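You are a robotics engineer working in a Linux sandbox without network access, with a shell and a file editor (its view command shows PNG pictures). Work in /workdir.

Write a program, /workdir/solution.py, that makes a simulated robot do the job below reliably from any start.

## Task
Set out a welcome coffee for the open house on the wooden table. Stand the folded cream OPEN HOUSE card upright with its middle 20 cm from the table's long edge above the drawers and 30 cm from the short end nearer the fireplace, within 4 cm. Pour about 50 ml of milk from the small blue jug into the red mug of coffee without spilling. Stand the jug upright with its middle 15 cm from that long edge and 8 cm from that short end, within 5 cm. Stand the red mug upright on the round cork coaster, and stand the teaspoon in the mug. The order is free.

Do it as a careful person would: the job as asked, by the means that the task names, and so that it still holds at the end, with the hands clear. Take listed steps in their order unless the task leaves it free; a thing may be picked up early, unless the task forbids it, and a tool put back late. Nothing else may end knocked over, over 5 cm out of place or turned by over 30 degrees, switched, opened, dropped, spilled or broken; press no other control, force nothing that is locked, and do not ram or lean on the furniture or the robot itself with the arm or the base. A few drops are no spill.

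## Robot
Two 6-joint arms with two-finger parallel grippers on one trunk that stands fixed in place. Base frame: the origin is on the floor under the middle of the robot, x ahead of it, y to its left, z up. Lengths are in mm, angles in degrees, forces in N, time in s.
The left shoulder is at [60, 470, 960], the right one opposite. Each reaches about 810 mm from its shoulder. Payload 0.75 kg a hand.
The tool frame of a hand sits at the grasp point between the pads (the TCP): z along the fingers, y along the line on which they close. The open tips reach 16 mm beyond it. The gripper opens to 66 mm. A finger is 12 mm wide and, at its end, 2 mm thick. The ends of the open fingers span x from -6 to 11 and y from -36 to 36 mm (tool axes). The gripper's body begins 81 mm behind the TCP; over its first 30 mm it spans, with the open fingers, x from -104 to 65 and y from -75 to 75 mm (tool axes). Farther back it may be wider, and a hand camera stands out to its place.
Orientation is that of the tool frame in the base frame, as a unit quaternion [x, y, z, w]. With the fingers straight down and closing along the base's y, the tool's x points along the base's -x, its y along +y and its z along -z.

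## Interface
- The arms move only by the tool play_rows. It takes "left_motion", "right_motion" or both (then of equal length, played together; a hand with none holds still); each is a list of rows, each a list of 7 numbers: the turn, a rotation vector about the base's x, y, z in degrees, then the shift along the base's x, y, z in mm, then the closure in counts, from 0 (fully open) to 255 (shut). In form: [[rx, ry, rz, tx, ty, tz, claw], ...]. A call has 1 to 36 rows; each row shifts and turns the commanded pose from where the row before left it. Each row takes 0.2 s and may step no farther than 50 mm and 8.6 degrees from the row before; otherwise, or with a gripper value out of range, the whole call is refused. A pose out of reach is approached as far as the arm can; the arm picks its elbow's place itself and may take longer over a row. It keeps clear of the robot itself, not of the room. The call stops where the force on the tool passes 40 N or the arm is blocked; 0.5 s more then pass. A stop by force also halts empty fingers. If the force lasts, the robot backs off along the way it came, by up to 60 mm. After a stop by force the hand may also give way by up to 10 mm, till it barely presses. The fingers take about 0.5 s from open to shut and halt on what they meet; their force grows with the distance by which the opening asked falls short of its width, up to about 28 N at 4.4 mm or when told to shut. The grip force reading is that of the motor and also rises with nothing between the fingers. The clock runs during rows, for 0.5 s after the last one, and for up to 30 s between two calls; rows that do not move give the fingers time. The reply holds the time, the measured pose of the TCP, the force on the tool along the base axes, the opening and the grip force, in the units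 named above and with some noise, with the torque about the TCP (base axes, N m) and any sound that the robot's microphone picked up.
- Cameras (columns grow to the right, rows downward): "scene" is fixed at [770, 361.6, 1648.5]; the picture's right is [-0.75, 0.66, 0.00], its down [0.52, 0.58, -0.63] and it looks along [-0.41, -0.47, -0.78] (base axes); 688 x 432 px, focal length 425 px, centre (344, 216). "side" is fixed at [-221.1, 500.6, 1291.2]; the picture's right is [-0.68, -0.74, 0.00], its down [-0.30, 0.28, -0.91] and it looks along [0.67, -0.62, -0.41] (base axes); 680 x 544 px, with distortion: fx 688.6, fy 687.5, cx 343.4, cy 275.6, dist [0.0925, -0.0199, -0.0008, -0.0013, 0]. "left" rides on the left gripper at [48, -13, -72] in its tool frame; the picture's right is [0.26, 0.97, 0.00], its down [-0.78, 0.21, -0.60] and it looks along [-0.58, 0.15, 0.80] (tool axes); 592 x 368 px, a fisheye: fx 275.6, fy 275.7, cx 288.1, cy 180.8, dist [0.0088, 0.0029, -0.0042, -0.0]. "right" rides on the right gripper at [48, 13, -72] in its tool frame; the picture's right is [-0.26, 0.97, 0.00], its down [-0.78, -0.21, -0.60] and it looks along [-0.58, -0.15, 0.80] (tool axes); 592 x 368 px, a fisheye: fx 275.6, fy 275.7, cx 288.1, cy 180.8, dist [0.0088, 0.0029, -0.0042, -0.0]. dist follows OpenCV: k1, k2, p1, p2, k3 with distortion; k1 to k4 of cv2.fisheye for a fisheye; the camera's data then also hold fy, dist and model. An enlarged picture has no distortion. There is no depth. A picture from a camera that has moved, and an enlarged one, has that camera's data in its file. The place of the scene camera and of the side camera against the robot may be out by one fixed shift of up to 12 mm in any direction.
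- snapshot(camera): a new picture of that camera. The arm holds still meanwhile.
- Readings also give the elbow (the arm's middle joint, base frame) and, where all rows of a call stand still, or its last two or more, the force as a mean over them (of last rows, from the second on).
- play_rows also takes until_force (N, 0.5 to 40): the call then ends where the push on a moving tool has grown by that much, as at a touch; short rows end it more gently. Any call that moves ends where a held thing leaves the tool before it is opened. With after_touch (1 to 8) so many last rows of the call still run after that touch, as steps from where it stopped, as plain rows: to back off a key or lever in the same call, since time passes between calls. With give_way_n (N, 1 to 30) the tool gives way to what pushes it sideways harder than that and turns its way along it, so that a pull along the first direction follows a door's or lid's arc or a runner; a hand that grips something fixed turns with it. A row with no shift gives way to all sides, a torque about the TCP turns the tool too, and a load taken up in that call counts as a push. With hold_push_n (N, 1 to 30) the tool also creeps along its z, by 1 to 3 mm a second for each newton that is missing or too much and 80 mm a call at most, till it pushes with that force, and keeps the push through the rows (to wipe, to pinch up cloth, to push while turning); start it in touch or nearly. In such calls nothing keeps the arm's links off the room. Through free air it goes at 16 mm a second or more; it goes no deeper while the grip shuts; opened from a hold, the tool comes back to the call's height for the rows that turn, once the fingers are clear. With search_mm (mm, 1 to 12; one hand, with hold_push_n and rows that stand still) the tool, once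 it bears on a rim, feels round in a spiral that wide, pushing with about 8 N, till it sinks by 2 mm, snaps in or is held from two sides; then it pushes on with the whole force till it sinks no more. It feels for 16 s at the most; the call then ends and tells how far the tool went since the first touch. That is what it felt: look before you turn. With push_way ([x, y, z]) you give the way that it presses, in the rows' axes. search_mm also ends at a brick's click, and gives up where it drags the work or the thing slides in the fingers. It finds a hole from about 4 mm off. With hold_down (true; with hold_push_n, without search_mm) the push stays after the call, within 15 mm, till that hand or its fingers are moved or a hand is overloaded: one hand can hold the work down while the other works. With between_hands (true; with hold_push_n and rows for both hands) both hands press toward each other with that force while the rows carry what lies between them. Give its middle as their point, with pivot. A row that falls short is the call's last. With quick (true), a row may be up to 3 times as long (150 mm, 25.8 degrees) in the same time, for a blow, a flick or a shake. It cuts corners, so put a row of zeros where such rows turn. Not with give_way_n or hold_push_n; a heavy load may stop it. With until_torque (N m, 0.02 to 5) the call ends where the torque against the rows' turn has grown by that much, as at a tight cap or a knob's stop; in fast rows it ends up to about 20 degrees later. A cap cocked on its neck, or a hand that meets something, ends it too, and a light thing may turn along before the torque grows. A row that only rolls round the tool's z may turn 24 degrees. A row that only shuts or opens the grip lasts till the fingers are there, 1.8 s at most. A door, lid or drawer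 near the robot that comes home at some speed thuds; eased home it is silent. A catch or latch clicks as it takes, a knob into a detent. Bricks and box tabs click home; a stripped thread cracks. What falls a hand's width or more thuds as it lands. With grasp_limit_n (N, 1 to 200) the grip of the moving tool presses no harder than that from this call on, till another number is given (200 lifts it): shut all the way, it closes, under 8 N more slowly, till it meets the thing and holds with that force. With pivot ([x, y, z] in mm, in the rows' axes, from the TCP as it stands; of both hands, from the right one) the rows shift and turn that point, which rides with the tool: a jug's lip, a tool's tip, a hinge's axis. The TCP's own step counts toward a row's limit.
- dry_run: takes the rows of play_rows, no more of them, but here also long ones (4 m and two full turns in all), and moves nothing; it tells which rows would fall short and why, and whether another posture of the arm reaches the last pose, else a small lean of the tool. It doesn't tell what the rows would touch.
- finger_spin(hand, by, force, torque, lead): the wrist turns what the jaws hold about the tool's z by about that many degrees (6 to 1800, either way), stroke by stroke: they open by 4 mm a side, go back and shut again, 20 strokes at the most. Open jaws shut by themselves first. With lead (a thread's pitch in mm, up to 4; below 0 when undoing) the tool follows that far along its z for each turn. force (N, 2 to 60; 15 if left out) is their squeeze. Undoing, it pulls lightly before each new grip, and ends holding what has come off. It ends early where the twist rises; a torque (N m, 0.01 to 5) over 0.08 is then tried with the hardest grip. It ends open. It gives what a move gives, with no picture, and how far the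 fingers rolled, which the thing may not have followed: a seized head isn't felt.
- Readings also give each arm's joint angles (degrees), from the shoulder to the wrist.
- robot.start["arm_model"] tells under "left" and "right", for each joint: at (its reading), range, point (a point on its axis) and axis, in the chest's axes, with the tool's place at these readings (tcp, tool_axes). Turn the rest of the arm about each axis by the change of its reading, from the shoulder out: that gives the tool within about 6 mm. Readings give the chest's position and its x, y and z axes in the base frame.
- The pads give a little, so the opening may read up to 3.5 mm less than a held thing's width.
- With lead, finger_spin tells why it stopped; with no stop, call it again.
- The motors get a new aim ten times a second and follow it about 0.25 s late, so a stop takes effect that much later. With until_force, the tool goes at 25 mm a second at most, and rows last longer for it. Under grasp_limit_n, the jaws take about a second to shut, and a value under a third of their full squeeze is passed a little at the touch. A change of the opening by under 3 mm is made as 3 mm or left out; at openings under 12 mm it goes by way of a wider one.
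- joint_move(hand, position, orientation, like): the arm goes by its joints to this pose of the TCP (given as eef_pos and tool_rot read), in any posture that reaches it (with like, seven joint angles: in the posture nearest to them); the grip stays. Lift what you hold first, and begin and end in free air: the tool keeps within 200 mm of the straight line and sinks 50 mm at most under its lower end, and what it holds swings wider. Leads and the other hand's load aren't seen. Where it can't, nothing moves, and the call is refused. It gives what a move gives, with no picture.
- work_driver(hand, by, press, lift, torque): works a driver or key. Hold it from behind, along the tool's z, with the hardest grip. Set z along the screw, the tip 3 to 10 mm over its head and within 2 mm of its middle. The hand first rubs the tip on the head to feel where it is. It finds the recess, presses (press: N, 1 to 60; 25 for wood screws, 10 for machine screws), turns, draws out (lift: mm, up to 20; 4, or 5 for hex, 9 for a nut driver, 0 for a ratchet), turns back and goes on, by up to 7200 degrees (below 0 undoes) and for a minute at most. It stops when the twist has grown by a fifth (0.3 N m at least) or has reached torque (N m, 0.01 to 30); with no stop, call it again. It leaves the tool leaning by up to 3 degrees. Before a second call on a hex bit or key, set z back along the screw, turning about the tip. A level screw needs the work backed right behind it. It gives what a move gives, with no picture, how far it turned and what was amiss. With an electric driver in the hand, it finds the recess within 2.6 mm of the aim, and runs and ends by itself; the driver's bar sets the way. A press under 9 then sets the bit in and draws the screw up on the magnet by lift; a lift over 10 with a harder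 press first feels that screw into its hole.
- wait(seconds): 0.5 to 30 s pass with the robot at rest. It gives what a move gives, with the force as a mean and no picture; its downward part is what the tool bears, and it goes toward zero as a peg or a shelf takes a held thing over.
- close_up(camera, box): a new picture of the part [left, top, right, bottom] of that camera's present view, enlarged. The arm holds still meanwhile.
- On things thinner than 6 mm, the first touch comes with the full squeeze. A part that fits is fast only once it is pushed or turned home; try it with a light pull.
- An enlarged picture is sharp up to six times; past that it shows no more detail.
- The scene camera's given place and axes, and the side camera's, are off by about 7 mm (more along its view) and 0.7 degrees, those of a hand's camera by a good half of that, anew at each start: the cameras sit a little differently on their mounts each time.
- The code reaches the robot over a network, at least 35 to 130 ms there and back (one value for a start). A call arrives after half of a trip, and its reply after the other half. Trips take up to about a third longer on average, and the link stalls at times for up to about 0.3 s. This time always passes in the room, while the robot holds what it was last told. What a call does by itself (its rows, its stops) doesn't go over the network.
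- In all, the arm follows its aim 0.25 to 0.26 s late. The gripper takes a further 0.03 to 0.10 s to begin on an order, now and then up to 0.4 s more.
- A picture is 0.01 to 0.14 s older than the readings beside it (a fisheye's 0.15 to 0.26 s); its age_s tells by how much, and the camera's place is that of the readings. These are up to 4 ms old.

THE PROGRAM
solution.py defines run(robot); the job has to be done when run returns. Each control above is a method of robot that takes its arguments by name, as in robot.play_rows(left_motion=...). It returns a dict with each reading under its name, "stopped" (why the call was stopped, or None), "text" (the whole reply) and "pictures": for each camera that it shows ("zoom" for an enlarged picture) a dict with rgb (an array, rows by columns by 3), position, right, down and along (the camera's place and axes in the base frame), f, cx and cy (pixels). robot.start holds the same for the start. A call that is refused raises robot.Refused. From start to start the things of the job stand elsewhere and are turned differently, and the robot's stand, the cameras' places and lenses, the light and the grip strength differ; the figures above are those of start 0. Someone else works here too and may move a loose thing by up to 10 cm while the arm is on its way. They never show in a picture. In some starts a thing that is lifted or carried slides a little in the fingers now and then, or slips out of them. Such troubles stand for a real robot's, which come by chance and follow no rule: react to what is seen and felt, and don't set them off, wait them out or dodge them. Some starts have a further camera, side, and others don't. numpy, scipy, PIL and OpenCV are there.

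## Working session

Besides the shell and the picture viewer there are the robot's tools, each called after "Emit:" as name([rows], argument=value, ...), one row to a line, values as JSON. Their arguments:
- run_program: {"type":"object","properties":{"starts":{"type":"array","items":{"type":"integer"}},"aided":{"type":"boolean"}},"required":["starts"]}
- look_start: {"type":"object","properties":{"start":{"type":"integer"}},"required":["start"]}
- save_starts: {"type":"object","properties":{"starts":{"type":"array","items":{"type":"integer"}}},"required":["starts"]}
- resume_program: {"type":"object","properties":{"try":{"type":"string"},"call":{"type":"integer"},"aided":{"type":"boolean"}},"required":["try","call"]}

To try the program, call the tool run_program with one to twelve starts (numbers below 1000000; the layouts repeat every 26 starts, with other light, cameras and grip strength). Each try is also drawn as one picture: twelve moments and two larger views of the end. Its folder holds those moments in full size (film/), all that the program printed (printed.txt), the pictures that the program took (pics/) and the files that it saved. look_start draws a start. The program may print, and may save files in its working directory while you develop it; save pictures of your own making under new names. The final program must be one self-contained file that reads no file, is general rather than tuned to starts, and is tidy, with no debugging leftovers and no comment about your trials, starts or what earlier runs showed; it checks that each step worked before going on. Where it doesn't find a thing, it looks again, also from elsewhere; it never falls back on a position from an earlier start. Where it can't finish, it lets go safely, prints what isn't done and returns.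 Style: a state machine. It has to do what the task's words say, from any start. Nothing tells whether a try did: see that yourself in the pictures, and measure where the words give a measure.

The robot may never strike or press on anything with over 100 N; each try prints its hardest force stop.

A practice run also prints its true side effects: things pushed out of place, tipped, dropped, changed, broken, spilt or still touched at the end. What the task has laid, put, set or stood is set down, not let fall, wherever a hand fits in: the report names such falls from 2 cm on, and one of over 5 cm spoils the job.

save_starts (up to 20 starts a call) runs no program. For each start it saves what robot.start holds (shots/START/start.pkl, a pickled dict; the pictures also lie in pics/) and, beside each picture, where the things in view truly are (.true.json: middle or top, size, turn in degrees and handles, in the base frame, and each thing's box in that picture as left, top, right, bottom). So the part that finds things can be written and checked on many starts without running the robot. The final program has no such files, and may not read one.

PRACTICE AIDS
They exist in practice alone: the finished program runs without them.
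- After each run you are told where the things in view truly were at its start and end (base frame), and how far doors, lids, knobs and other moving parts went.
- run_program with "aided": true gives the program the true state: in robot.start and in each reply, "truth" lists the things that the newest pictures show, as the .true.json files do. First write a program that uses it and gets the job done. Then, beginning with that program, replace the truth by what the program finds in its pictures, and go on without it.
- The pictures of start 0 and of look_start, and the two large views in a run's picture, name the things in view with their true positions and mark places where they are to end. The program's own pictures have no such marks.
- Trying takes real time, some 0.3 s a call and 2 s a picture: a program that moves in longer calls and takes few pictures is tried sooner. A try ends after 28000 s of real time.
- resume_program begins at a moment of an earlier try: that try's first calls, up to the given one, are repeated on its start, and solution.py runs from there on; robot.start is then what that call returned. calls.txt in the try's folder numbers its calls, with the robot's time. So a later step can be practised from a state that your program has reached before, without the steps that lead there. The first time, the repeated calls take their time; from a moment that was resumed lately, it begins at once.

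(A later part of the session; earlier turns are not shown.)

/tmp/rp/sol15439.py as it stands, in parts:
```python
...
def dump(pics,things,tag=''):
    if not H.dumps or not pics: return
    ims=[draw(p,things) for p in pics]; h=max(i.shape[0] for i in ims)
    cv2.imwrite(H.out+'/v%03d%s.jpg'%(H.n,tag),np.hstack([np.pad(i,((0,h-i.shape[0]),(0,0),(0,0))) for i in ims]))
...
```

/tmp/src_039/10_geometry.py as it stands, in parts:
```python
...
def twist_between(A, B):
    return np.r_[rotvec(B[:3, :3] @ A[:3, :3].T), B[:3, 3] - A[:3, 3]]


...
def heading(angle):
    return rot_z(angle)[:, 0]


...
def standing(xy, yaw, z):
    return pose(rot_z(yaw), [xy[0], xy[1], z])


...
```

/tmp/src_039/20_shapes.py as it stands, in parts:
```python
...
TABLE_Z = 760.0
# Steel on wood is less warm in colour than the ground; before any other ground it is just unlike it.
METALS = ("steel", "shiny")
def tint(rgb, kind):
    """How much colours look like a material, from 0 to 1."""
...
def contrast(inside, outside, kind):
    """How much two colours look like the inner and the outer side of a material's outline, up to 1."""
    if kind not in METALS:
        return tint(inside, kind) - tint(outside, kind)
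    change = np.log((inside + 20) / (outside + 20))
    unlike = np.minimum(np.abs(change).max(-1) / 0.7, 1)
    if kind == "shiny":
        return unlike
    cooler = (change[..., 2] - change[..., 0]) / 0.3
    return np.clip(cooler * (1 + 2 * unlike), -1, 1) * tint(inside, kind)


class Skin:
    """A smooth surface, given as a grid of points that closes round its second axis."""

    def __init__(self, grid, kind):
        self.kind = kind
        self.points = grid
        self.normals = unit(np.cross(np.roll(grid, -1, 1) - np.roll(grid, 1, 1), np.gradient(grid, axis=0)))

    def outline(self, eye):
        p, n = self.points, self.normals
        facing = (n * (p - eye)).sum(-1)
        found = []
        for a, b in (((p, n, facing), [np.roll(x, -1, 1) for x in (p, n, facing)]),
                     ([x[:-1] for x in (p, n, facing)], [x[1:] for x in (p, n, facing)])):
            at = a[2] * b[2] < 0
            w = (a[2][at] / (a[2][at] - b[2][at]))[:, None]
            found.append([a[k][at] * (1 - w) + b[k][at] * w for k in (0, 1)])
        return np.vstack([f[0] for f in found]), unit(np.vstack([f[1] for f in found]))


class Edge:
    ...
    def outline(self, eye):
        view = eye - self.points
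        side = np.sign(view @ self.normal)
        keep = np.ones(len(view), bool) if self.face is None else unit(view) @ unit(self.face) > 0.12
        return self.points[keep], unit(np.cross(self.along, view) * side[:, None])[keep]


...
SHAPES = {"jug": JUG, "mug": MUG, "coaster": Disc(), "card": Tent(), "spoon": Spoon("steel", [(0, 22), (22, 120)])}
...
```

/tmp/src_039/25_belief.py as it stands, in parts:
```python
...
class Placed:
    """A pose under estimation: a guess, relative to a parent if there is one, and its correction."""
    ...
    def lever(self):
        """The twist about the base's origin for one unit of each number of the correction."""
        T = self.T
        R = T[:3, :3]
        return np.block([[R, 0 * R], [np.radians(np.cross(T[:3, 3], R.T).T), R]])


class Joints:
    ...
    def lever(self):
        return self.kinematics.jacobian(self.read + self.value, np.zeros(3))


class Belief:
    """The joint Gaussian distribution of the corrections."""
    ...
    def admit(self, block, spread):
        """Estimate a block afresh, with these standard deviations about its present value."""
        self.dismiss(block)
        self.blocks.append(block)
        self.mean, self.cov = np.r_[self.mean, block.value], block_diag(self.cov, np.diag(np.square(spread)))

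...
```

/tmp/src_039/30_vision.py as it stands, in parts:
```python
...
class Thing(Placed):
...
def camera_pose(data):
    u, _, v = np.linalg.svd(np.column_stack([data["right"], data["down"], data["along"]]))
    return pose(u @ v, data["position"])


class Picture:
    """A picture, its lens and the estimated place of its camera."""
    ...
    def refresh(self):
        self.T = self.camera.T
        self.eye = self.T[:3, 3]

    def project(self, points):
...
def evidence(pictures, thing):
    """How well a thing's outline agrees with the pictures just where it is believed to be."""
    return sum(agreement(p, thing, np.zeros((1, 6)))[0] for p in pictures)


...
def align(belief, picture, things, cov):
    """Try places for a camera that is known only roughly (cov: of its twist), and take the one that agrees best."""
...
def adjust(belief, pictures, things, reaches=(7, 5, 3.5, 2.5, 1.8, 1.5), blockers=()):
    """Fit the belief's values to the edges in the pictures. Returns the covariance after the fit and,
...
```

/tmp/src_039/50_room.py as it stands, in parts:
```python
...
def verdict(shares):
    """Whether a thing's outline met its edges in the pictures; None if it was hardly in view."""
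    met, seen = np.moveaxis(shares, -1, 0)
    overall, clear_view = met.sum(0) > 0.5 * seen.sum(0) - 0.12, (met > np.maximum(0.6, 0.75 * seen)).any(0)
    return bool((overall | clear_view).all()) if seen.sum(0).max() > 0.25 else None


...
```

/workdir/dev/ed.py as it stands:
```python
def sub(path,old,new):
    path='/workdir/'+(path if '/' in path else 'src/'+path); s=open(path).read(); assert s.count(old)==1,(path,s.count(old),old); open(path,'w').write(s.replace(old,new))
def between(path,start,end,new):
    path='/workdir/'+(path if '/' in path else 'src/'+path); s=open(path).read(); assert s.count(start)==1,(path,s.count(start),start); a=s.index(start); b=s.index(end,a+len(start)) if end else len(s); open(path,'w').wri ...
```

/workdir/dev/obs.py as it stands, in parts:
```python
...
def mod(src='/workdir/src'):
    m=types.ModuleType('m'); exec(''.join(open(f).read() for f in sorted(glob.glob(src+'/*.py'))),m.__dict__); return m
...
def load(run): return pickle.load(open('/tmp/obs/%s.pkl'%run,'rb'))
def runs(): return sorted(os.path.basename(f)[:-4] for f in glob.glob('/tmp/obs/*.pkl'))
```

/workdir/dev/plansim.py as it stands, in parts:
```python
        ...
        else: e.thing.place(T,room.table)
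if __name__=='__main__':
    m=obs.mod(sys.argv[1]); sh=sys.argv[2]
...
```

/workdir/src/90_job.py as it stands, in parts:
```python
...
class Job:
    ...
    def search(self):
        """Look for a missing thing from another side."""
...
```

View /workdir/runs/040_start543/film.png

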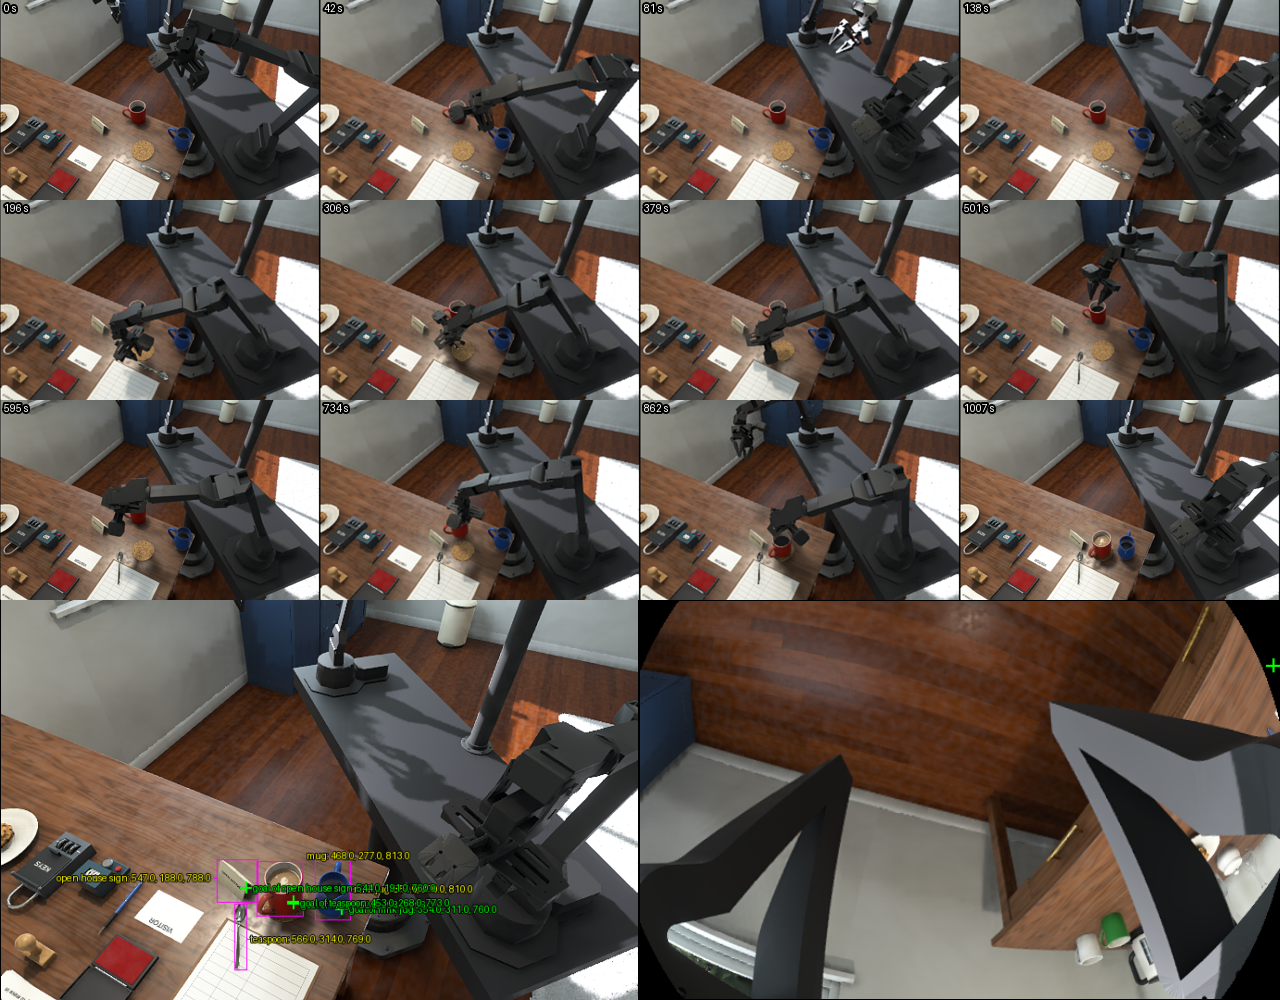

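```bash
cd /workdir && python - <<'E'
import cv2,numpy as np
d='runs/040_start543/pics/'
names='110 120 129 149 156 164 175 210 222 228 243 249 273 279 294 303'.split()
ims=[]
for n in names:
    im=cv2.imread(d+n+'_left.png'); im=cv2.resize(im,(444,276),interpolation=cv2.INTER_AREA); cv2.putText(im,n,(5,25),0,0.9,(0,255,255),2); ims.append(im)
cv2.imwrite('/tmp/m.png',np.vstack([np.hstack(ims[k:k+4]) for k in range(0,16,4)]))
E
grep -v -E "close_up" runs/040_start543/calls.txt | awk '$1>=197 && $1<=262' | tr '\n' ';'
```

```text
197 312.6 s play_rows;198 314.4 s play_rows;199 315.4 s play_rows;200 315.4 s snapshot;203 317.9 s play_rows;204 319.0 s wait;205 320.1 s play_rows;206 321.7 s play_rows;207 322.8 s wait;208 323.9 s play_rows;209 325.1 s play_rows;210 326.3 s play_rows;211 327.4 s play_rows;212 329.2 s play_rows;213 330.3 s play_rows;214 330.3 s snapshot;217 332.0 s play_rows;218 334.8 s play_rows;219 335.8 s play_rows;220 335.9 s snapshot;223 340.8 s play_rows;226 342.5 s play_rows;227 346.2 s play_rows;228 347.2 s play_rows;229 347.3 s snapshot;232 349.4 s play_rows;233 350.5 s wait;234 351.7 s play_rows;235 352.9 s play_rows;236 354.0 s play_rows;237 355.2 s play_rows;238 356.0 s joint_move;239 357.2 s play_rows;240 358.4 s play_rows;241 359.3 s play_rows;242 359.4 s snapshot;245 362.0 s play_rows;246 363.0 s wait;247 364.0 s play_rows;248 364.1 s snapshot;251 365.9 s play_rows;252 367.0 s wait;253 368.1 s play_rows;254 369.3 s play_rows;255 370.5 s play_rows;256 371.6 s play_rows;257 373.6 s play_rows;258 375.0 s play_rows;259 377.0 s play_rows;260 378.0 s wait;261 379.0 s play_rows;262 379.0 s snapshot;
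```

View /tmp/m.png

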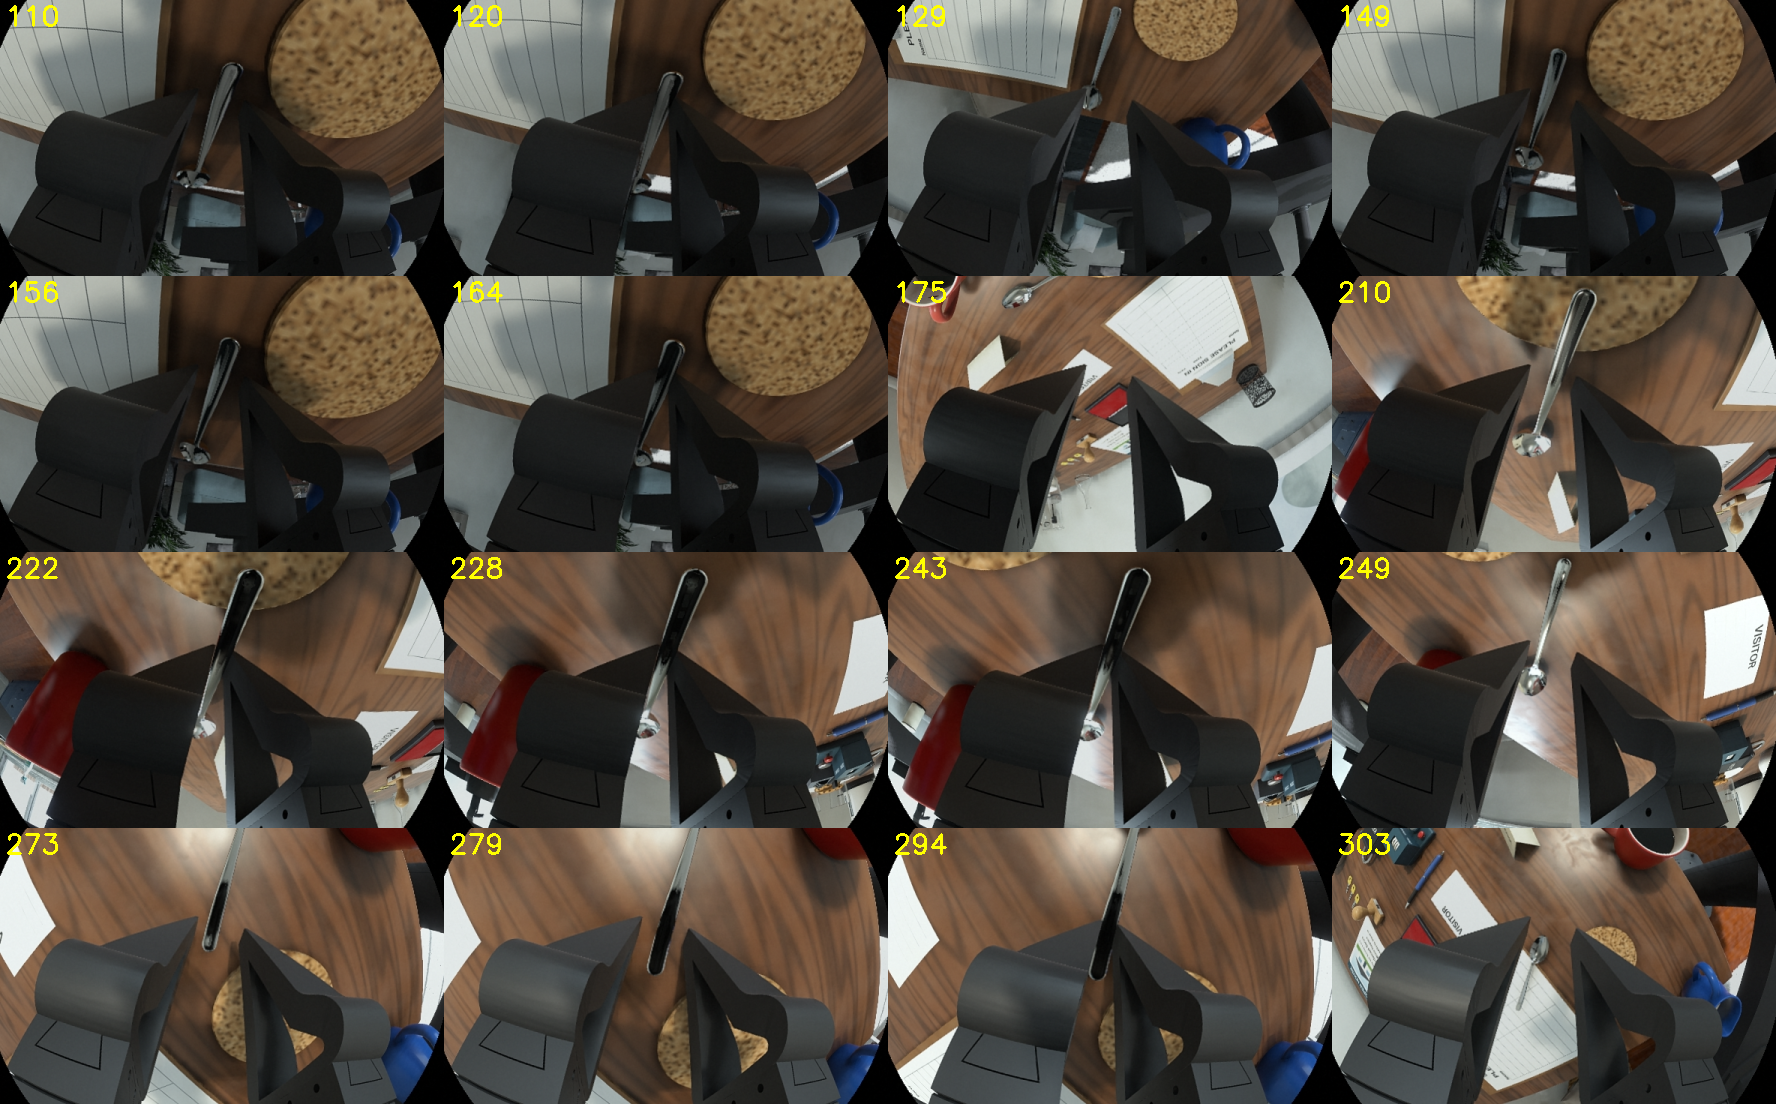

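```bash
cd /workdir && for d in runs/039_* runs/040_*; do echo "$d: $(cat $d/printed.txt | cut -c1-70 | tr '\n' '|')"; done; python - <<'E'
import cv2,numpy as np
d='runs/040_start543/pics/'
names='311_zoom 312_zoom 320_left 330_left 338_left 348_left 365_left 375_left 384_left'.split()
ims=[]
for n in names:
    im=cv2.imread(d+n+'.png'); im=cv2.resize(im,(592,368),interpolation=cv2.INTER_AREA); cv2.putText(im,n,(5,25),0,0.9,(0,255,255),2); ims.append(im)
cv2.imwrite('/tmp/m.png',np.vstack([np.hstack(ims[k:k+3]) for k in range(0,9,3)]))
E
```

```text
runs/039_start520: The coffee is set out (50 ml of milk poured)|
runs/039_start521: the jug has slid in the fingers|The coffee is set out (52 ml of milk poured)|
runs/039_start522: The coffee is set out (50 ml of milk poured)|
runs/039_start523: carry: the left arm was stopped: stopped in row 5 (left hand): the hel|lower: the left arm was stopped: stopped in row 4 (left hand): the hel|The coffee is set out (52 ml of milk poured)|
runs/039_start524: The coffee is set out (52 ml of milk poured)|
runs/039_start525: The coffee is set out (51 ml of milk poured)|
runs/039_start526: The coffee is set out (51 ml of milk poured)|
runs/039_start527: carry: the right arm was stopped: stopped in row 5 (right hand): the h|The coffee is set out (53 ml of milk poured)|
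runs/039_start528: things are not where they were|The coffee is set out (52 ml of milk poured)|
runs/039_start529: things are not where they were|the jug has slid in the fingers|The coffee is set out (53 ml of milk poured)|
runs/039_start530: The coffee is set out (50 ml of milk poured)|
runs/039_start531: the jug has slid in the fingers|The coffee is set out (54 ml of milk poured)|
runs/040_start532: carry: the left arm was stopped: stopped in row 10 (left hand): the he|The coffee is set out (51 ml of milk poured)|
runs/040_start533: The coffee is set out (58 ml of milk poured)|
runs/040_start534: The coffee is set out (53 ml of milk poured)|
runs/040_start535: the jug has slid in the fingers|The coffee is set out (54 ml of milk poured)|
runs/040_start536: The coffee is set out (52 ml of milk poured)|
runs/040_start537: The coffee is set out (52 ml of milk poured)|
runs/040_start538: The coffee is set out (49 ml of milk poured)|
runs/040_start539: things are not where they were|The coffee is set out (52 ml of milk poured)|
runs/040_start540: things are not where they were|the jug has slid in the fingers|The coffee is set out (53 ml of milk poured)|
runs/040_start541: The coffee is set out (50 ml of milk poured)|
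runs/040_start542: The coffee is set out (52 ml of milk poured)|
runs/040_start543: carry: the left arm was stopped: stopped in row 5 (left hand): the hel|carry: the left arm was stopped: stopped in row 35 (left hand): the he|carry: the left arm was stopped: stopped in row 6 (left hand): the hel|things are not where they were|the spoon is not to be found|Not done: the spoon does not stand in the mug (54 ml of milk poured)|
```

View /tmp/m.png

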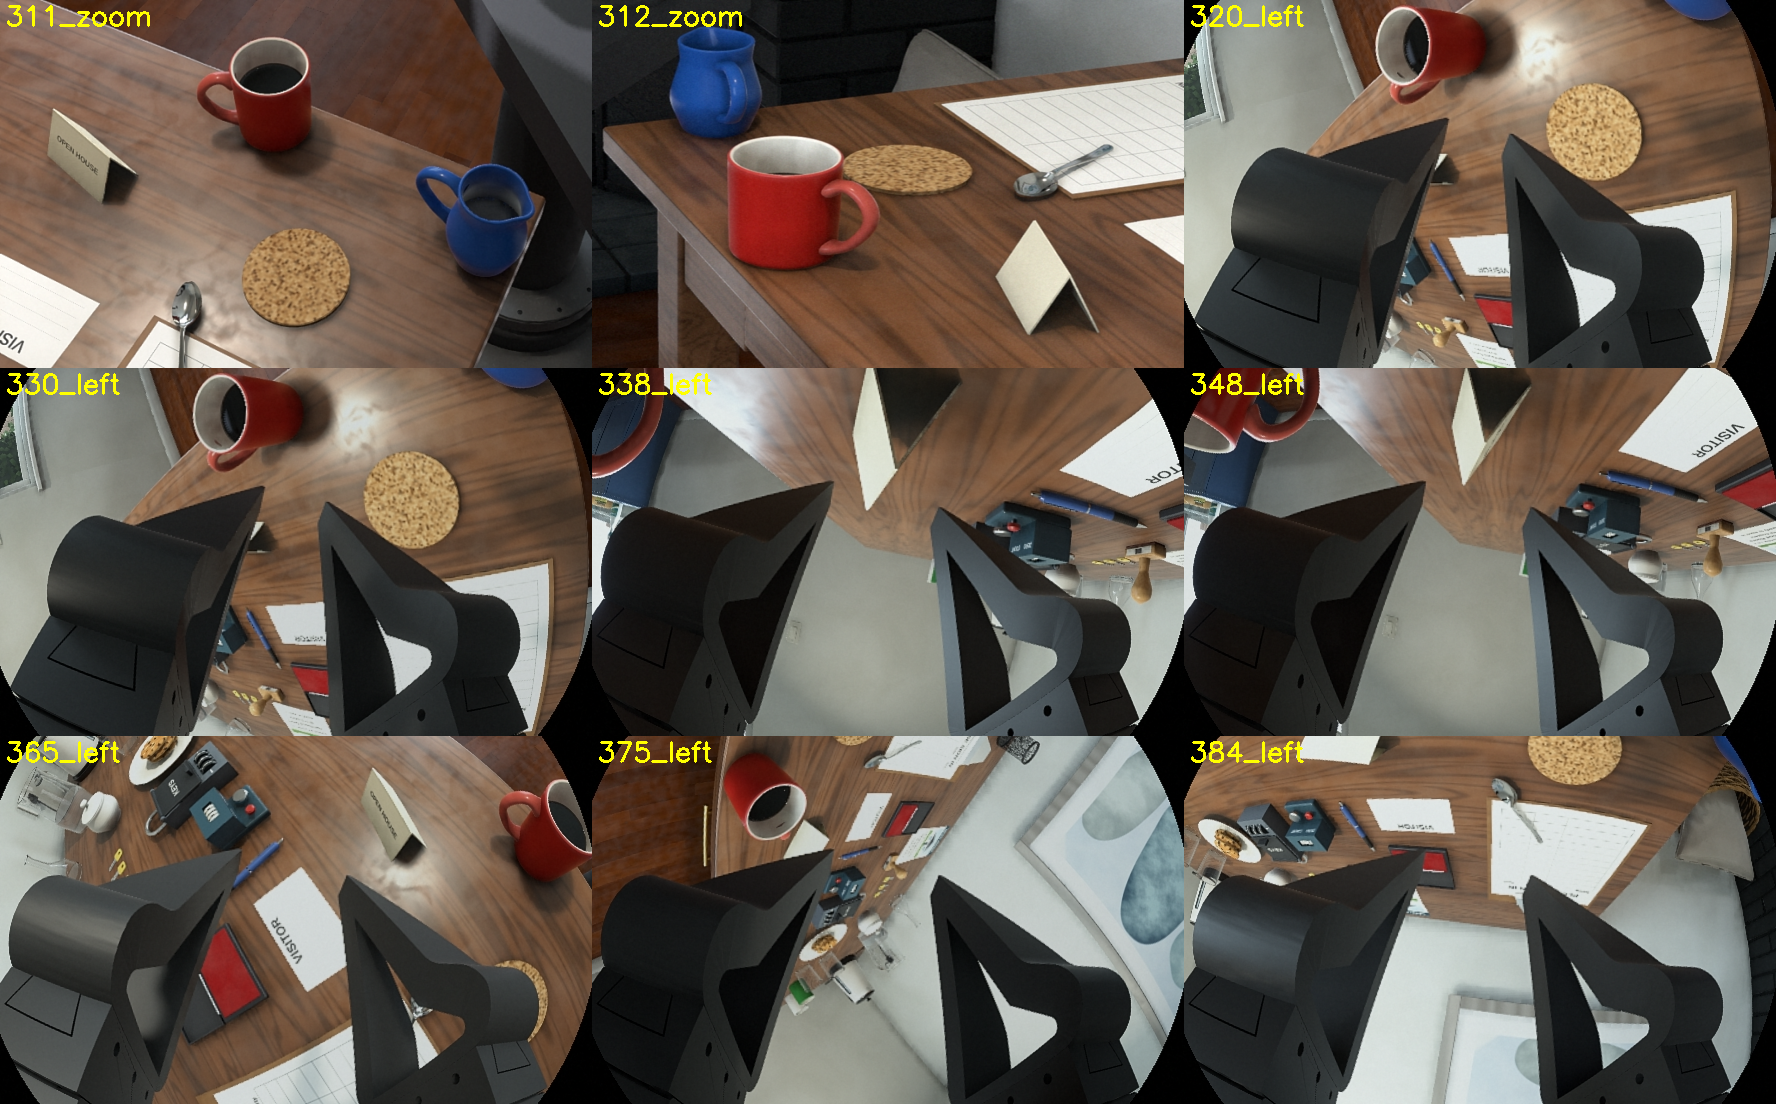

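```bash
cd /workdir && cp -r src /tmp/src_040 && cp solution.py /tmp/solution_040.py && cat dev/obs.py dev/replay.py dev/show.sh dev/ed.py; cat runs/040_start543/pics/311_zoom.json; cat runs/040_start543/pics/384_left.json; ls shots | tr '\n' ' '; ls -d runs/*/ | wc -l; ls runs/*/calls.pkl | wc -l; df -h /workdir | tail -1
```

```text
import pickle, glob, types, sys, os, cv2, numpy as np
def mod(src='/workdir/src'):
    m=types.ModuleType('m'); exec(''.join(open(f).read() for f in sorted(glob.glob(src+'/*.py'))),m.__dict__); return m
def pics(m,o):
    out=[]
    for d in o['pics']:
        p=m.Picture.__new__(m.Picture); p.camera=m.Placed(d['T']); p.rgb=cv2.imdecode(d['rgb'],1).astype(np.float32); p.free=(cv2.imdecode(d['free'],0)/255).astype(np.float32)
        p.focal,p.centre,p.model,p.dist,p.tints=d['focal'],d['centre'],d['model'],d['dist'],{}; p.refresh(); out.append(p)
    return out
def load(run): return pickle.load(open('/tmp/obs/%s.pkl'%run,'rb'))
def runs(): return sorted(os.path.basename(f)[:-4] for f in glob.glob('/tmp/obs/*.pkl'))
"""replay a recorded try offline: replay(dir, stop) -> module with H.job; solution = current src (+hooks) or the run's own"""
import pickle, types, sys, glob, os, cv2, numpy as np
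class Halt(Exception): pass
class Refused(Exception): pass
def unpack(r):
    r=dict(r); r['pictures']={c:{**d,'rgb':cv2.imdecode(d['rgb'],1)} for c,d in r['pictures'].items()}; return r
def load_calls(d):
    out=[]
    with open(d+'/calls.pkl','rb') as f:
        while True:
            try: out.append(pickle.load(f))
            except EOFError: return out[0] if isinstance(out[0],list) else out
class Fake:
    Refused=Refused
    def __init__(s,calls,stop): s.calls=calls; s.k=0; s.stop=stop; s.start=unpack(calls[0][2])
    def __getattr__(s,control):
        def call(**a):
            if s.k+1>=len(s.calls) or s.stop is not None and s.k>=s.stop: raise Halt('stop at %d'%s.k)
            c,args,reply=s.calls[s.k+1]
            if c!=control or args.get('camera')!=a.get('camera'): raise Halt('diverged at %d: %s %s, recorded %s %s'%(s.k+1,control,a.get('camera'),c,args.get('camera')))
            s.k+=1
            if isinstance(reply,str): raise Refused(reply)
            return unpack(reply)
        return call
def module(d=None):
    src=open(d+'/solution.py').read() if d else ''.join(open(f).read() for f in sorted(glob.glob('/workdir/src/*.py')))+open('/workdir/dev/hooks.py').read()
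    m=types.ModuleType('sol'); sys.modules['sol']=m; os.makedirs('/tmp/rp',exist_ok=True); name='/tmp/rp/sol%d.py'%os.getpid(); open(name,'w').write(src); exec(compile(src,name,'exec'),m.__dict__); return m
def replay(d,stop=None,own=True,dumps=False,prepare=None):
    m=module(d if own else None); m.H.record=False; m.H.dumps=dumps; m.H.out='/tmp/rp'
    m.fake=Fake(load_calls(d),stop)
    if prepare: prepare(m)
    try: m.run(m.fake)
    except Halt as e: print(e); m.tb=e.__traceback__
    return m
def frames(m):
    tb=m.tb; out={}
    while tb: out[tb.tb_frame.f_code.co_name]=tb.tb_frame.f_locals; tb=tb.tb_next
    return out
#!/bin/bash
# show.sh dir from to : compact log
awk -v a=${2:-0} -v b=${3:-99999} '{n=substr($0,2)+0; if(n>=a&&n<=b)print}' /workdir/runs/$1/log.txt | grep -v "${4:-^$}" | sed 's/ hand \(\[[^]]*\] *\)*/ /; s/ lead \[[^]]*\]//; s/  */ /g; s/\[ /[/g; s/ \]/]/g' | cut -c1-210
def sub(path,old,new):
    path='/workdir/'+(path if '/' in path else 'src/'+path); s=open(path).read(); assert s.count(old)==1,(path,s.count(old),old); open(path,'w').write(s.replace(old,new))
def between(path,start,end,new):
    path='/workdir/'+(path if '/' in path else 'src/'+path); s=open(path).read(); assert s.count(start)==1,(path,s.count(start),start); a=s.index(start); b=s.index(end,a+len(start)) if end else len(s); open(path,'w').write(s[:a]+new+s[b:])
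{"position": [537.1, 690.2, 1538.3], "right": [-0.9491, 0.315, 0.0], "down": [0.2281, 0.6872, -0.6897], "along": [-0.2173, -0.6546, -0.7241], "f": 1082.7, "cx": 438.4, "cy": 41.4, "age_s": 0.087}{"position": [375.5, 103.3, 1021.8], "right": [-0.5511, 0.828, -0.1029], "down": [0.1374, 0.2117, 0.9676], "along": [0.823, 0.5192, -0.2305], "f": 275.6, "cx": 288.1, "cy": 180.8, "fy": 275.7, "dist": [0.0088, 0.0029, -0.0042, -0.0], "model": "fisheye", "age_s": 0.199}0 1 10 100 101 102 103 104 105 106 107 108 109 11 110 111 112 113 114 115 116 117 12 13 14 15 16 17 18 19 2 20 21 22 23 24 25 26 27 28 29 3 30 31 32 33 34 35 36 37 38 39 4 5 52 6 63 7 8 9 174
123
/dev/vda        252G   36G   46G  44% /
```

Emit:
save_starts(starts=[543])

```text
shots/543: start.pkl, pics/000_scene.true.json, pics/000_right.true.json, pics/000_left.true.json, pics/000_side.true.json
```

```bash
cd /workdir/dev && cat > t_paper.py <<'E'
from obs import *
import json,sys,time
np.set_printoptions(precision=2,suppress=True,linewidth=200)
m=mod()
D='/workdir/runs/040_start543/pics/'
truth={t['name']:t for t in json.load(open('/workdir/shots/543/pics/000_scene.true.json'))} if isinstance(json.load(open('/workdir/shots/543/pics/000_scene.true.json')),list) else None
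if truth is None:
    j=json.load(open('/workdir/shots/543/pics/000_scene.true.json')); print(j.keys())
for n,t in truth.items(): print(n,{k:v for k,v in t.items() if k not in('name','box')})
E
python t_paper.py
```

```text
dict_keys(['time_s', 'things'])Traceback (most recent call last):
  File "/workdir/dev/t_paper.py", line 9, in <module>
    for n,t in truth.items(): print(n,{k:v for k,v in t.items() if k not in('name','box')})
               ^^^^^^^^^^^
AttributeError: 'NoneType' object has no attribute 'items'
```

```bash
cd /workdir/dev && python - <<'E'
import json
for t in json.load(open('/workdir/shots/543/pics/000_scene.true.json'))['things']: print({k:v for k,v in t.items() if k not in('box',)})
E
```

```text
{'name': 'open house sign', 'centre': [614.0, 80.0, 788.0], 'size': [90.0, 46.0, 55.0], 'yaw': 120.0, 'tilt': 0, 'foot_top_z': [760.0, 815.0], 'handles': [[614.0, 80.0, 808.0]]}
{'name': "host's table", 'top': [1004.0, 14.0, 760.0], 'size': [780.0, 1480.0], 'yaw': 45.0}
{'name': 'milk jug', 'centre': [289.0, 284.0, 810.0], 'size': [115.0, 75.0, 100.0], 'yaw': -51.0, 'tilt': 0, 'foot_top_z': [760.0, 860.0], 'handles': [[322.0, 243.0, 824.0]]}
{'name': 'mug', 'centre': [442.0, 84.0, 807.0], 'size': [116.0, 78.0, 95.0], 'yaw': -13.0, 'tilt': 0, 'foot_top_z': [760.0, 855.0], 'handles': [[494.0, 71.0, 815.0]]}
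{'name': 'coaster', 'top': [453.0, 269.0, 766.0], 'size': [80.0, 80.0], 'yaw': 45.0}
{'name': 'teaspoon', 'centre': [431.0, 375.0, 767.0], 'size': [140.0, 29.0, 14.0], 'yaw': 135.0, 'tilt': 0, 'foot_top_z': [760.0, 774.0], 'handles': [[445.0, 361.0, 767.0]]}
{'name': 'coffee mug', 'top': [424.0, 88.0, 767.0], 'size': [51.0, 51.0], 'yaw': -13.0}
{'name': 'coaster', 'centre': [453.0, 269.0, 763.0], 'size': [100.0, 100.0, 6.0], 'yaw': 45.0, 'tilt': 0, 'foot_top_z': [760.0, 766.0]}
```

```bash
cd /workdir/dev && cat > paper.py <<'E'
from obs import *
import json,sys,time
np.set_printoptions(precision=2,suppress=True,linewidth=200)
D='/workdir/runs/040_start543/pics/'
def setup(m):
    def tp(c,y,off): return m.standing(np.array([*c,0])-off*m.heading(y),y,760)
    known=[m.Thing(m.MUG,tp((442,84),-13,18.6)),m.Thing(m.JUG,tp((289,284),-51,18.9)),m.Thing(m.SHAPES['coaster'],tp((453,269),0,0))]
    return known,m.standing((552.8,267.9),74,760)
def loadpic(m,n,cam=None):
    d=json.load(open(D+n+'.json')); d['rgb']=cv2.imread(D+n+'.png')[:,:,::-1]
    return m.Picture(d,cam or m.Placed(m.camera_pose(d)))
def register(m,p,known,s):
    b=m.Belief(); b.admit(p.camera,s); L=b.lever(p.camera)
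    m.align(b,p,known,L@b.cov@L.T); m.adjust(b,[p],known); return p
def draw(pic,things):
    im=np.clip(pic.rgb[:,:,::-1],0,255).astype(np.uint8).copy()
    for t in things:
        for k,p,n in t.outline(pic.eye):
            u=np.round(pic.project(p)).astype(int); ok=(u>=0).all(1)&(u[:,0]<im.shape[1])&(u[:,1]<im.shape[0])
            im[u[ok,1],u[ok,0]]=(0,255,0)
    return im
if __name__=='__main__':
    m=mod(); known,S=setup(m)
    scene=register(m,loadpic(m,'311_zoom'),known,[.6,.6,.6,8,8,9]); side=register(m,loadpic(m,'312_zoom'),known,[.6,.6,.6,8,8,9])
    pickle.dump((scene.T,side.T),open('/tmp/cams543.pkl','wb'))
    ims=[]
    for n in '304 305 306 307 308 309 311 312 313 314 315 317'.split():
        p=loadpic(m,n+'_zoom'); p.camera=scene.camera if p.eye[2]>1500 else side.camera; p.refresh()
        im=cv2.resize(draw(p,known+[m.Thing(m.SHAPES['spoon'],S)]),(480,320),interpolation=cv2.INTER_AREA); cv2.putText(im,n,(5,25),0,0.9,(0,255,255),2); ims.append(im)
    cv2.imwrite('/tmp/m.png',np.vstack([np.hstack(ims[k:k+4]) for k in range(0,12,4)]))
E
python paper.py
```

```text
(no output)
```

View /tmp/m.png

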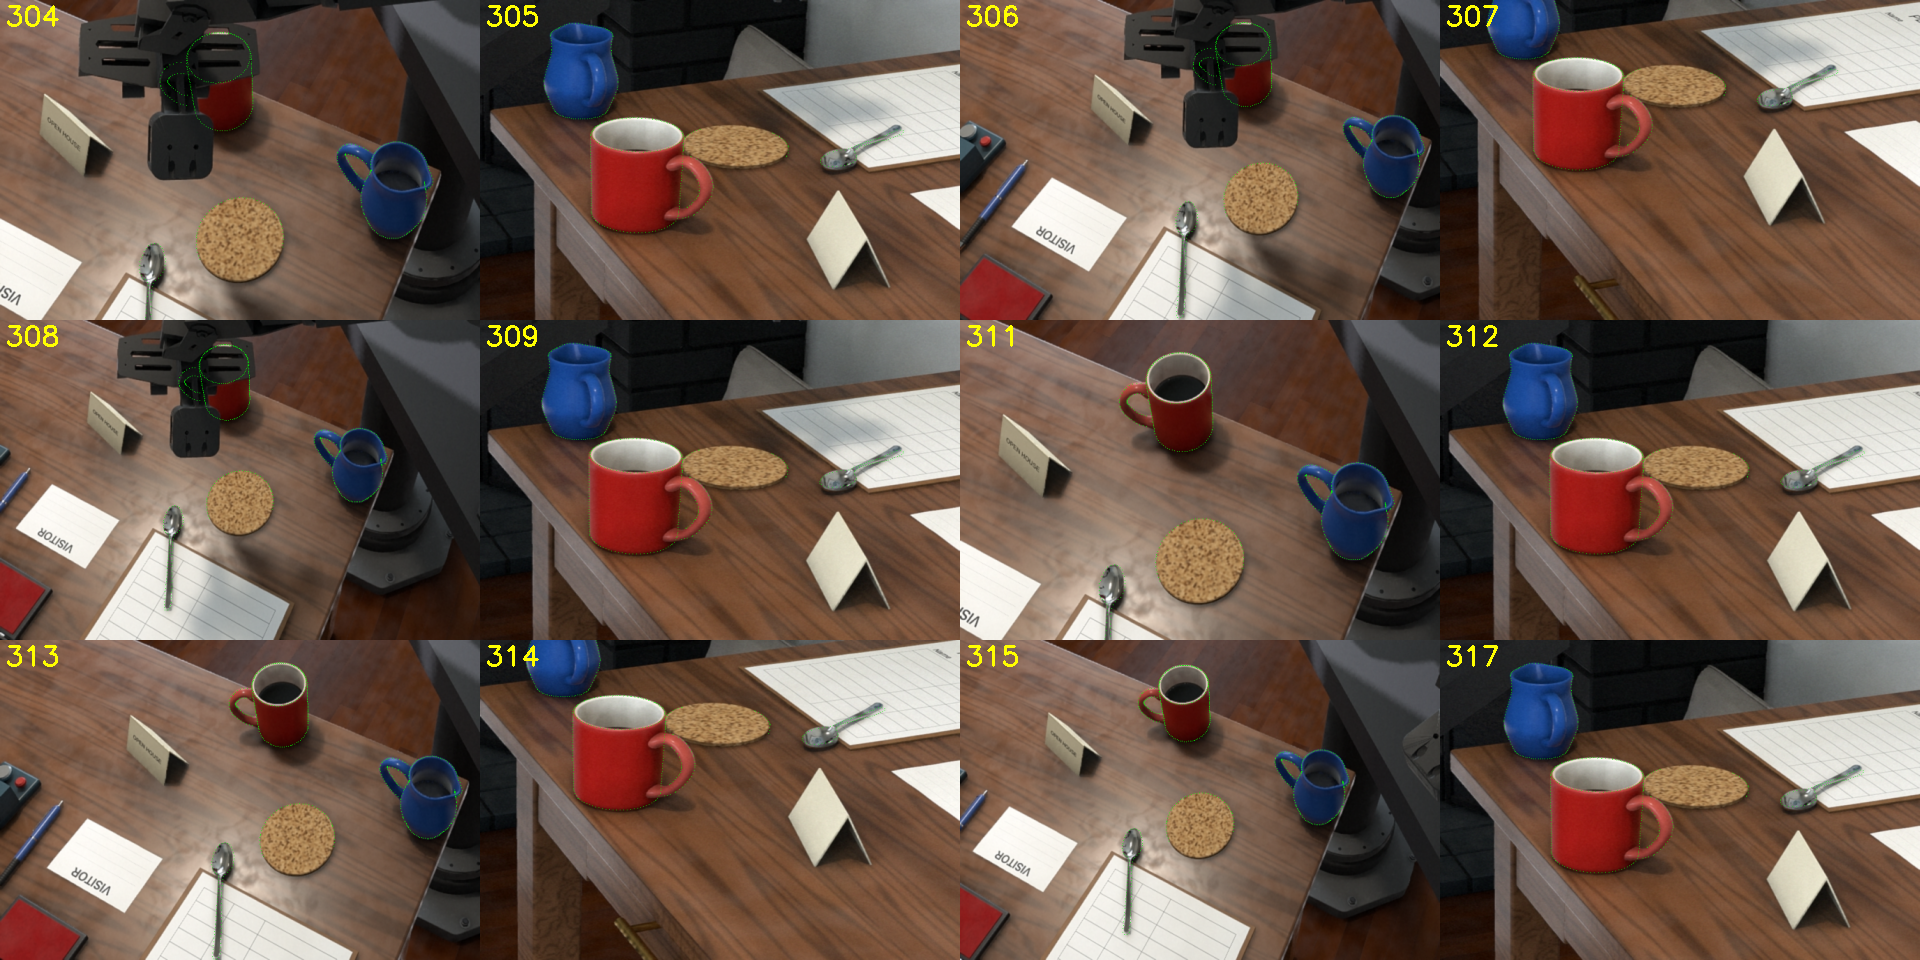

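```bash
cd /workdir/dev && ls /tmp/obs | wc -l; ls /tmp/obs | tr '\n' ' '; cat snap.py; python - <<'E'
from obs import *
o=load(runs()[-1]); print(type(o),len(o)); x=o[10]; print({k:(type(v).__name__, (list(v.keys()) if isinstance(v,dict) else '')) for k,v in x.items()})
E
ls -d ../runs/*/calls.pkl | cut -d/ -f3 | cut -d_ -f1 | uniq -c | tr '\n' ' '
```

```text
20
023_start213.pkl 023_start218.pkl 023_start222.pkl 023_start225.pkl 023_start227.pkl 023_start52.pkl 024_start266.pkl 024_start268.pkl 024_start269.pkl 024_start278.pkl 024_start280.pkl 024_start281.pkl 026_start261.pkl 026_start263.pkl 026_start264.pkl 026_start267.pkl 026_start269.pkl 026_start283.pkl 026_start284.pkl 026_start285.pkl import pickle,obs,numpy as np,time
from replay import load_calls,unpack
np.set_printoptions(precision=1,suppress=True,linewidth=200)
def first_call(run):
    with open('/workdir/runs/%s/calls.pkl'%run,'rb') as f: return unpack(pickle.load(f)[2])
def job_at(m,run,n):
    s=pickle.load(open('/tmp/snaps_%s.pkl'%run,'rb'))[n]
    class R: start=first_call(run)
    job=m.Job(R); room=job.room; room.table.put(s['table']); room.corner=s['corner']; room.free_area=s['free']; room.missing=set(); room.spoon_turn=s['turn']
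    for name,(L,par) in s['things'].items(): room.things[name]=m.Thing(m.SHAPES[name],L,room.table)
    if s['things']['spoon'][1]=='mug': room.things['spoon'].parent=room.things['mug']; room.things['spoon'].shape=m.DIPPED_SPOON
    for a,(r,v,h,c) in zip(room.arms,s['joints']): a.joints.read=r; a.joints.value=v; a.hand.put(h,a.joints); a.camera.put(c,a.hand)
    job.tries.update(s['tries']); vars(job.milk).update(s['milk']); return job,s['waiting']
def trace(m):
    old=m.Job.plan
    def plan(job,name,aim,**o):
        c,e=old(job,name,aim,**o); out=''
        if e: T=e.aim().moves[e.move,-1]; out='%s lean %.0f -> %s yaw %.0f'%(e.arm.name,180-m.lean(e.grip.T),job.room.measures(T[:3,3]).round(),m.yaw_of(T))
        print('    plan',name,aim.__name__,list(o),'from',job.room.measures(job.room.things[name].at).round(),'%.2f'%c,out); return c,e
    m.Job.plan=plan
<class 'list'> 57
{'n': ('int', ''), 'near': ('int', ''), 'errand': ('str', ''), 'sighted': ('set', ''), 'missing': ('set', ''), 'things': ('dict', ['card', 'coaster', 'jug', 'mug', 'spoon']), 'pics': ('list', '')}
      1 018       2 019       6 020       6 022       6 023       6 024       1 025       8 026       8 027       6 028       8 029      12 030       4 031       4 032       8 033      12 034      12 035       2 036       6 037       5 038 
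```

```bash
cd /workdir/dev && python - <<'E'
from obs import *
o=load(runs()[-1]); x=o[10]; print(x['things']['spoon'], x['near'], x['errand'], x['sighted'])
print([(y['n'],y['errand'],y['near'],len(y['pics'])) for y in o][:25])
E
cat > t_tmp.py <<'E'
from ed import *
between('20_shapes.py','''    cooler = (change[..., 2]''','''

class Skin''','''    cooler = np.clip((change[..., 2] - change[..., 0]) / 0.3 * (1 + 2 * unlike), -1, 1)
    darker = np.clip(-change[..., 1] / 0.35, 0, 1)
    paper = np.clip(4 * tint(outside, "white") * tint(outside, kind) - 2, 0, 1)
    return (cooler + paper * (darker - cooler)) * tint(inside, kind)
''')
sub('20_shapes.py','# Steel on wood is less warm in colour than the ground; before any other ground it is just unlike it.','# Lying steel is less warm in colour than wood and darker than paper; before any other ground it is just unlike it.')
E
python t_tmp.py
cat > t_paper.py <<'E'
from paper import *
for src in ('/tmp/src_040','/workdir/src'):
    m=mod(src); known,S=setup(m); A,B=pickle.load(open('/tmp/cams543.pkl','rb'))
    def P(n):
        p=loadpic(m,n); p.camera=m.Placed(A if p.eye[2]>1500 else B); p.refresh(); return p
    sp=m.SHAPES['spoon']
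    for names in (['313_zoom','314_zoom'],['313_zoom'],['306_zoom'],['314_zoom'],['327_scene']):
        pics=[P(n) for n in names]
        t0=time.time(); s,T=m.search(pics,sp,np.array([480,200,760.]),200 if 'scene' not in names[0] else 500,4 if 'scene' not in names[0] else 6)
        t=m.Thing(sp,T); b=m.Belief(); b.admit(t,m.ON_TABLE); cov,sh=m.adjust(b,pics,[t],blockers=known[:2])
        print(src,names,'true %.2f'%m.evidence(pics,m.Thing(sp,S)),'found %.2f'%s,m.twist_between(S,t.T),m.verdict(sh[0]),sh[0].reshape(len(pics),-1),'%.1fs'%(time.time()-t0))
E
python t_paper.py
```

```text
(array([[ 7.14754997e-01,  6.99374928e-01,  6.27326403e-05,
         3.89264550e+02],
       [-6.99374897e-01,  7.14754988e-01, -2.46308925e-04,
         3.39109233e+02],
       [-2.17100754e-04,  1.32176901e-04,  9.99999968e-01,
         7.59986195e+02],
       [ 0.00000000e+00,  0.00000000e+00,  0.00000000e+00,
         1.00000000e+00]]), 'table') 1 spoon {'jug', 'card', 'spoon', 'mug', 'coaster'}
[(6, None, 0, 2), (19, None, 1, 3), (25, None, 1, 3), (30, None, 1, 3), (36, None, 1, 3), (48, None, 1, 3), (53, None, 1, 3), (58, None, 1, 3), (63, None, 1, 3), (68, None, 0, 2), (76, 'spoon', 1, 3), (86, 'spoon', 1, 3), (98, 'spoon', 1, 3), (106, 'spoon', 1, 3), (112, 'spoon', 1, 3), (128, 'spoon', 1, 3), (134, 'spoon', 1, 3), (137, None, 0, 2), (143, 'mug', 1, 3), (157, 'mug', 1, 3), (163, 'mug', 1, 3), (172, 'mug', 1, 3), (179, 'mug', 1, 3), (186, 'mug', 1, 3), (201, 'mug', 1, 3)]
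/tmp/src_040 ['313_zoom', '314_zoom'] true 0.38 found 0.63 [  0.    -0.   -31.24   7.79  -5.42   0.  ] False [[0.15 1.   0.46 1.  ]
 [0.33 1.   0.08 1.  ]] 1.1s
/tmp/src_040 ['313_zoom'] true 0.13 found 0.52 [   0.     -0.   -139.23   33.56 -163.14   -0.  ] False [[0.19 1.   0.66 1.  ]] 0.6s
/tmp/src_040 ['306_zoom'] true 0.15 found 0.52 [   0.     -0.   -139.15   30.7  -158.41    0.  ] False [[0.22 1.   0.7  1.  ]] 0.6s
/tmp/src_040 ['314_zoom'] true 0.25 found 0.44 [-0.   -0.   42.43  2.88 -1.79  0.  ] False [[0.74 1.   0.22 1.  ]] 0.6s
/tmp/src_040 ['327_scene'] true -0.02 found 0.58 [  -0.      0.    -33.29  204.06 -132.26   -0.  ] True [[0.52 1.   0.62 1.  ]] 0.8s
/workdir/src ['313_zoom', '314_zoom'] true 1.28 found 1.35 [ 0.01 -0.    1.2   0.88 -0.5   0.04] True [[0.7  1.   0.74 0.94]
 [0.59 1.   0.34 1.  ]] 1.3s
/workdir/src ['313_zoom'] true 0.83 found 0.73 [-0.    0.    1.58  1.31 -1.41 -0.  ] True [[0.63 1.   0.76 0.96]] 0.6s
/workdir/src ['306_zoom'] true 0.84 found 0.74 [ 0.    0.    1.78  1.25 -2.61 -0.  ] True [[0.59 1.   0.82 0.98]] 0.6s
/workdir/src ['314_zoom'] true 0.45 found 0.69 [ 0.01 -0.    5.86  2.33 -3.7  -0.  ] True [[0.63 1.   0.78 1.  ]] 0.6s
/workdir/src ['327_scene'] true 0.84 found 0.81 [ 0.    0.    1.53  2.15 -0.64  0.  ] True [[0.81 1.   0.84 1.  ]] 1.1s
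```

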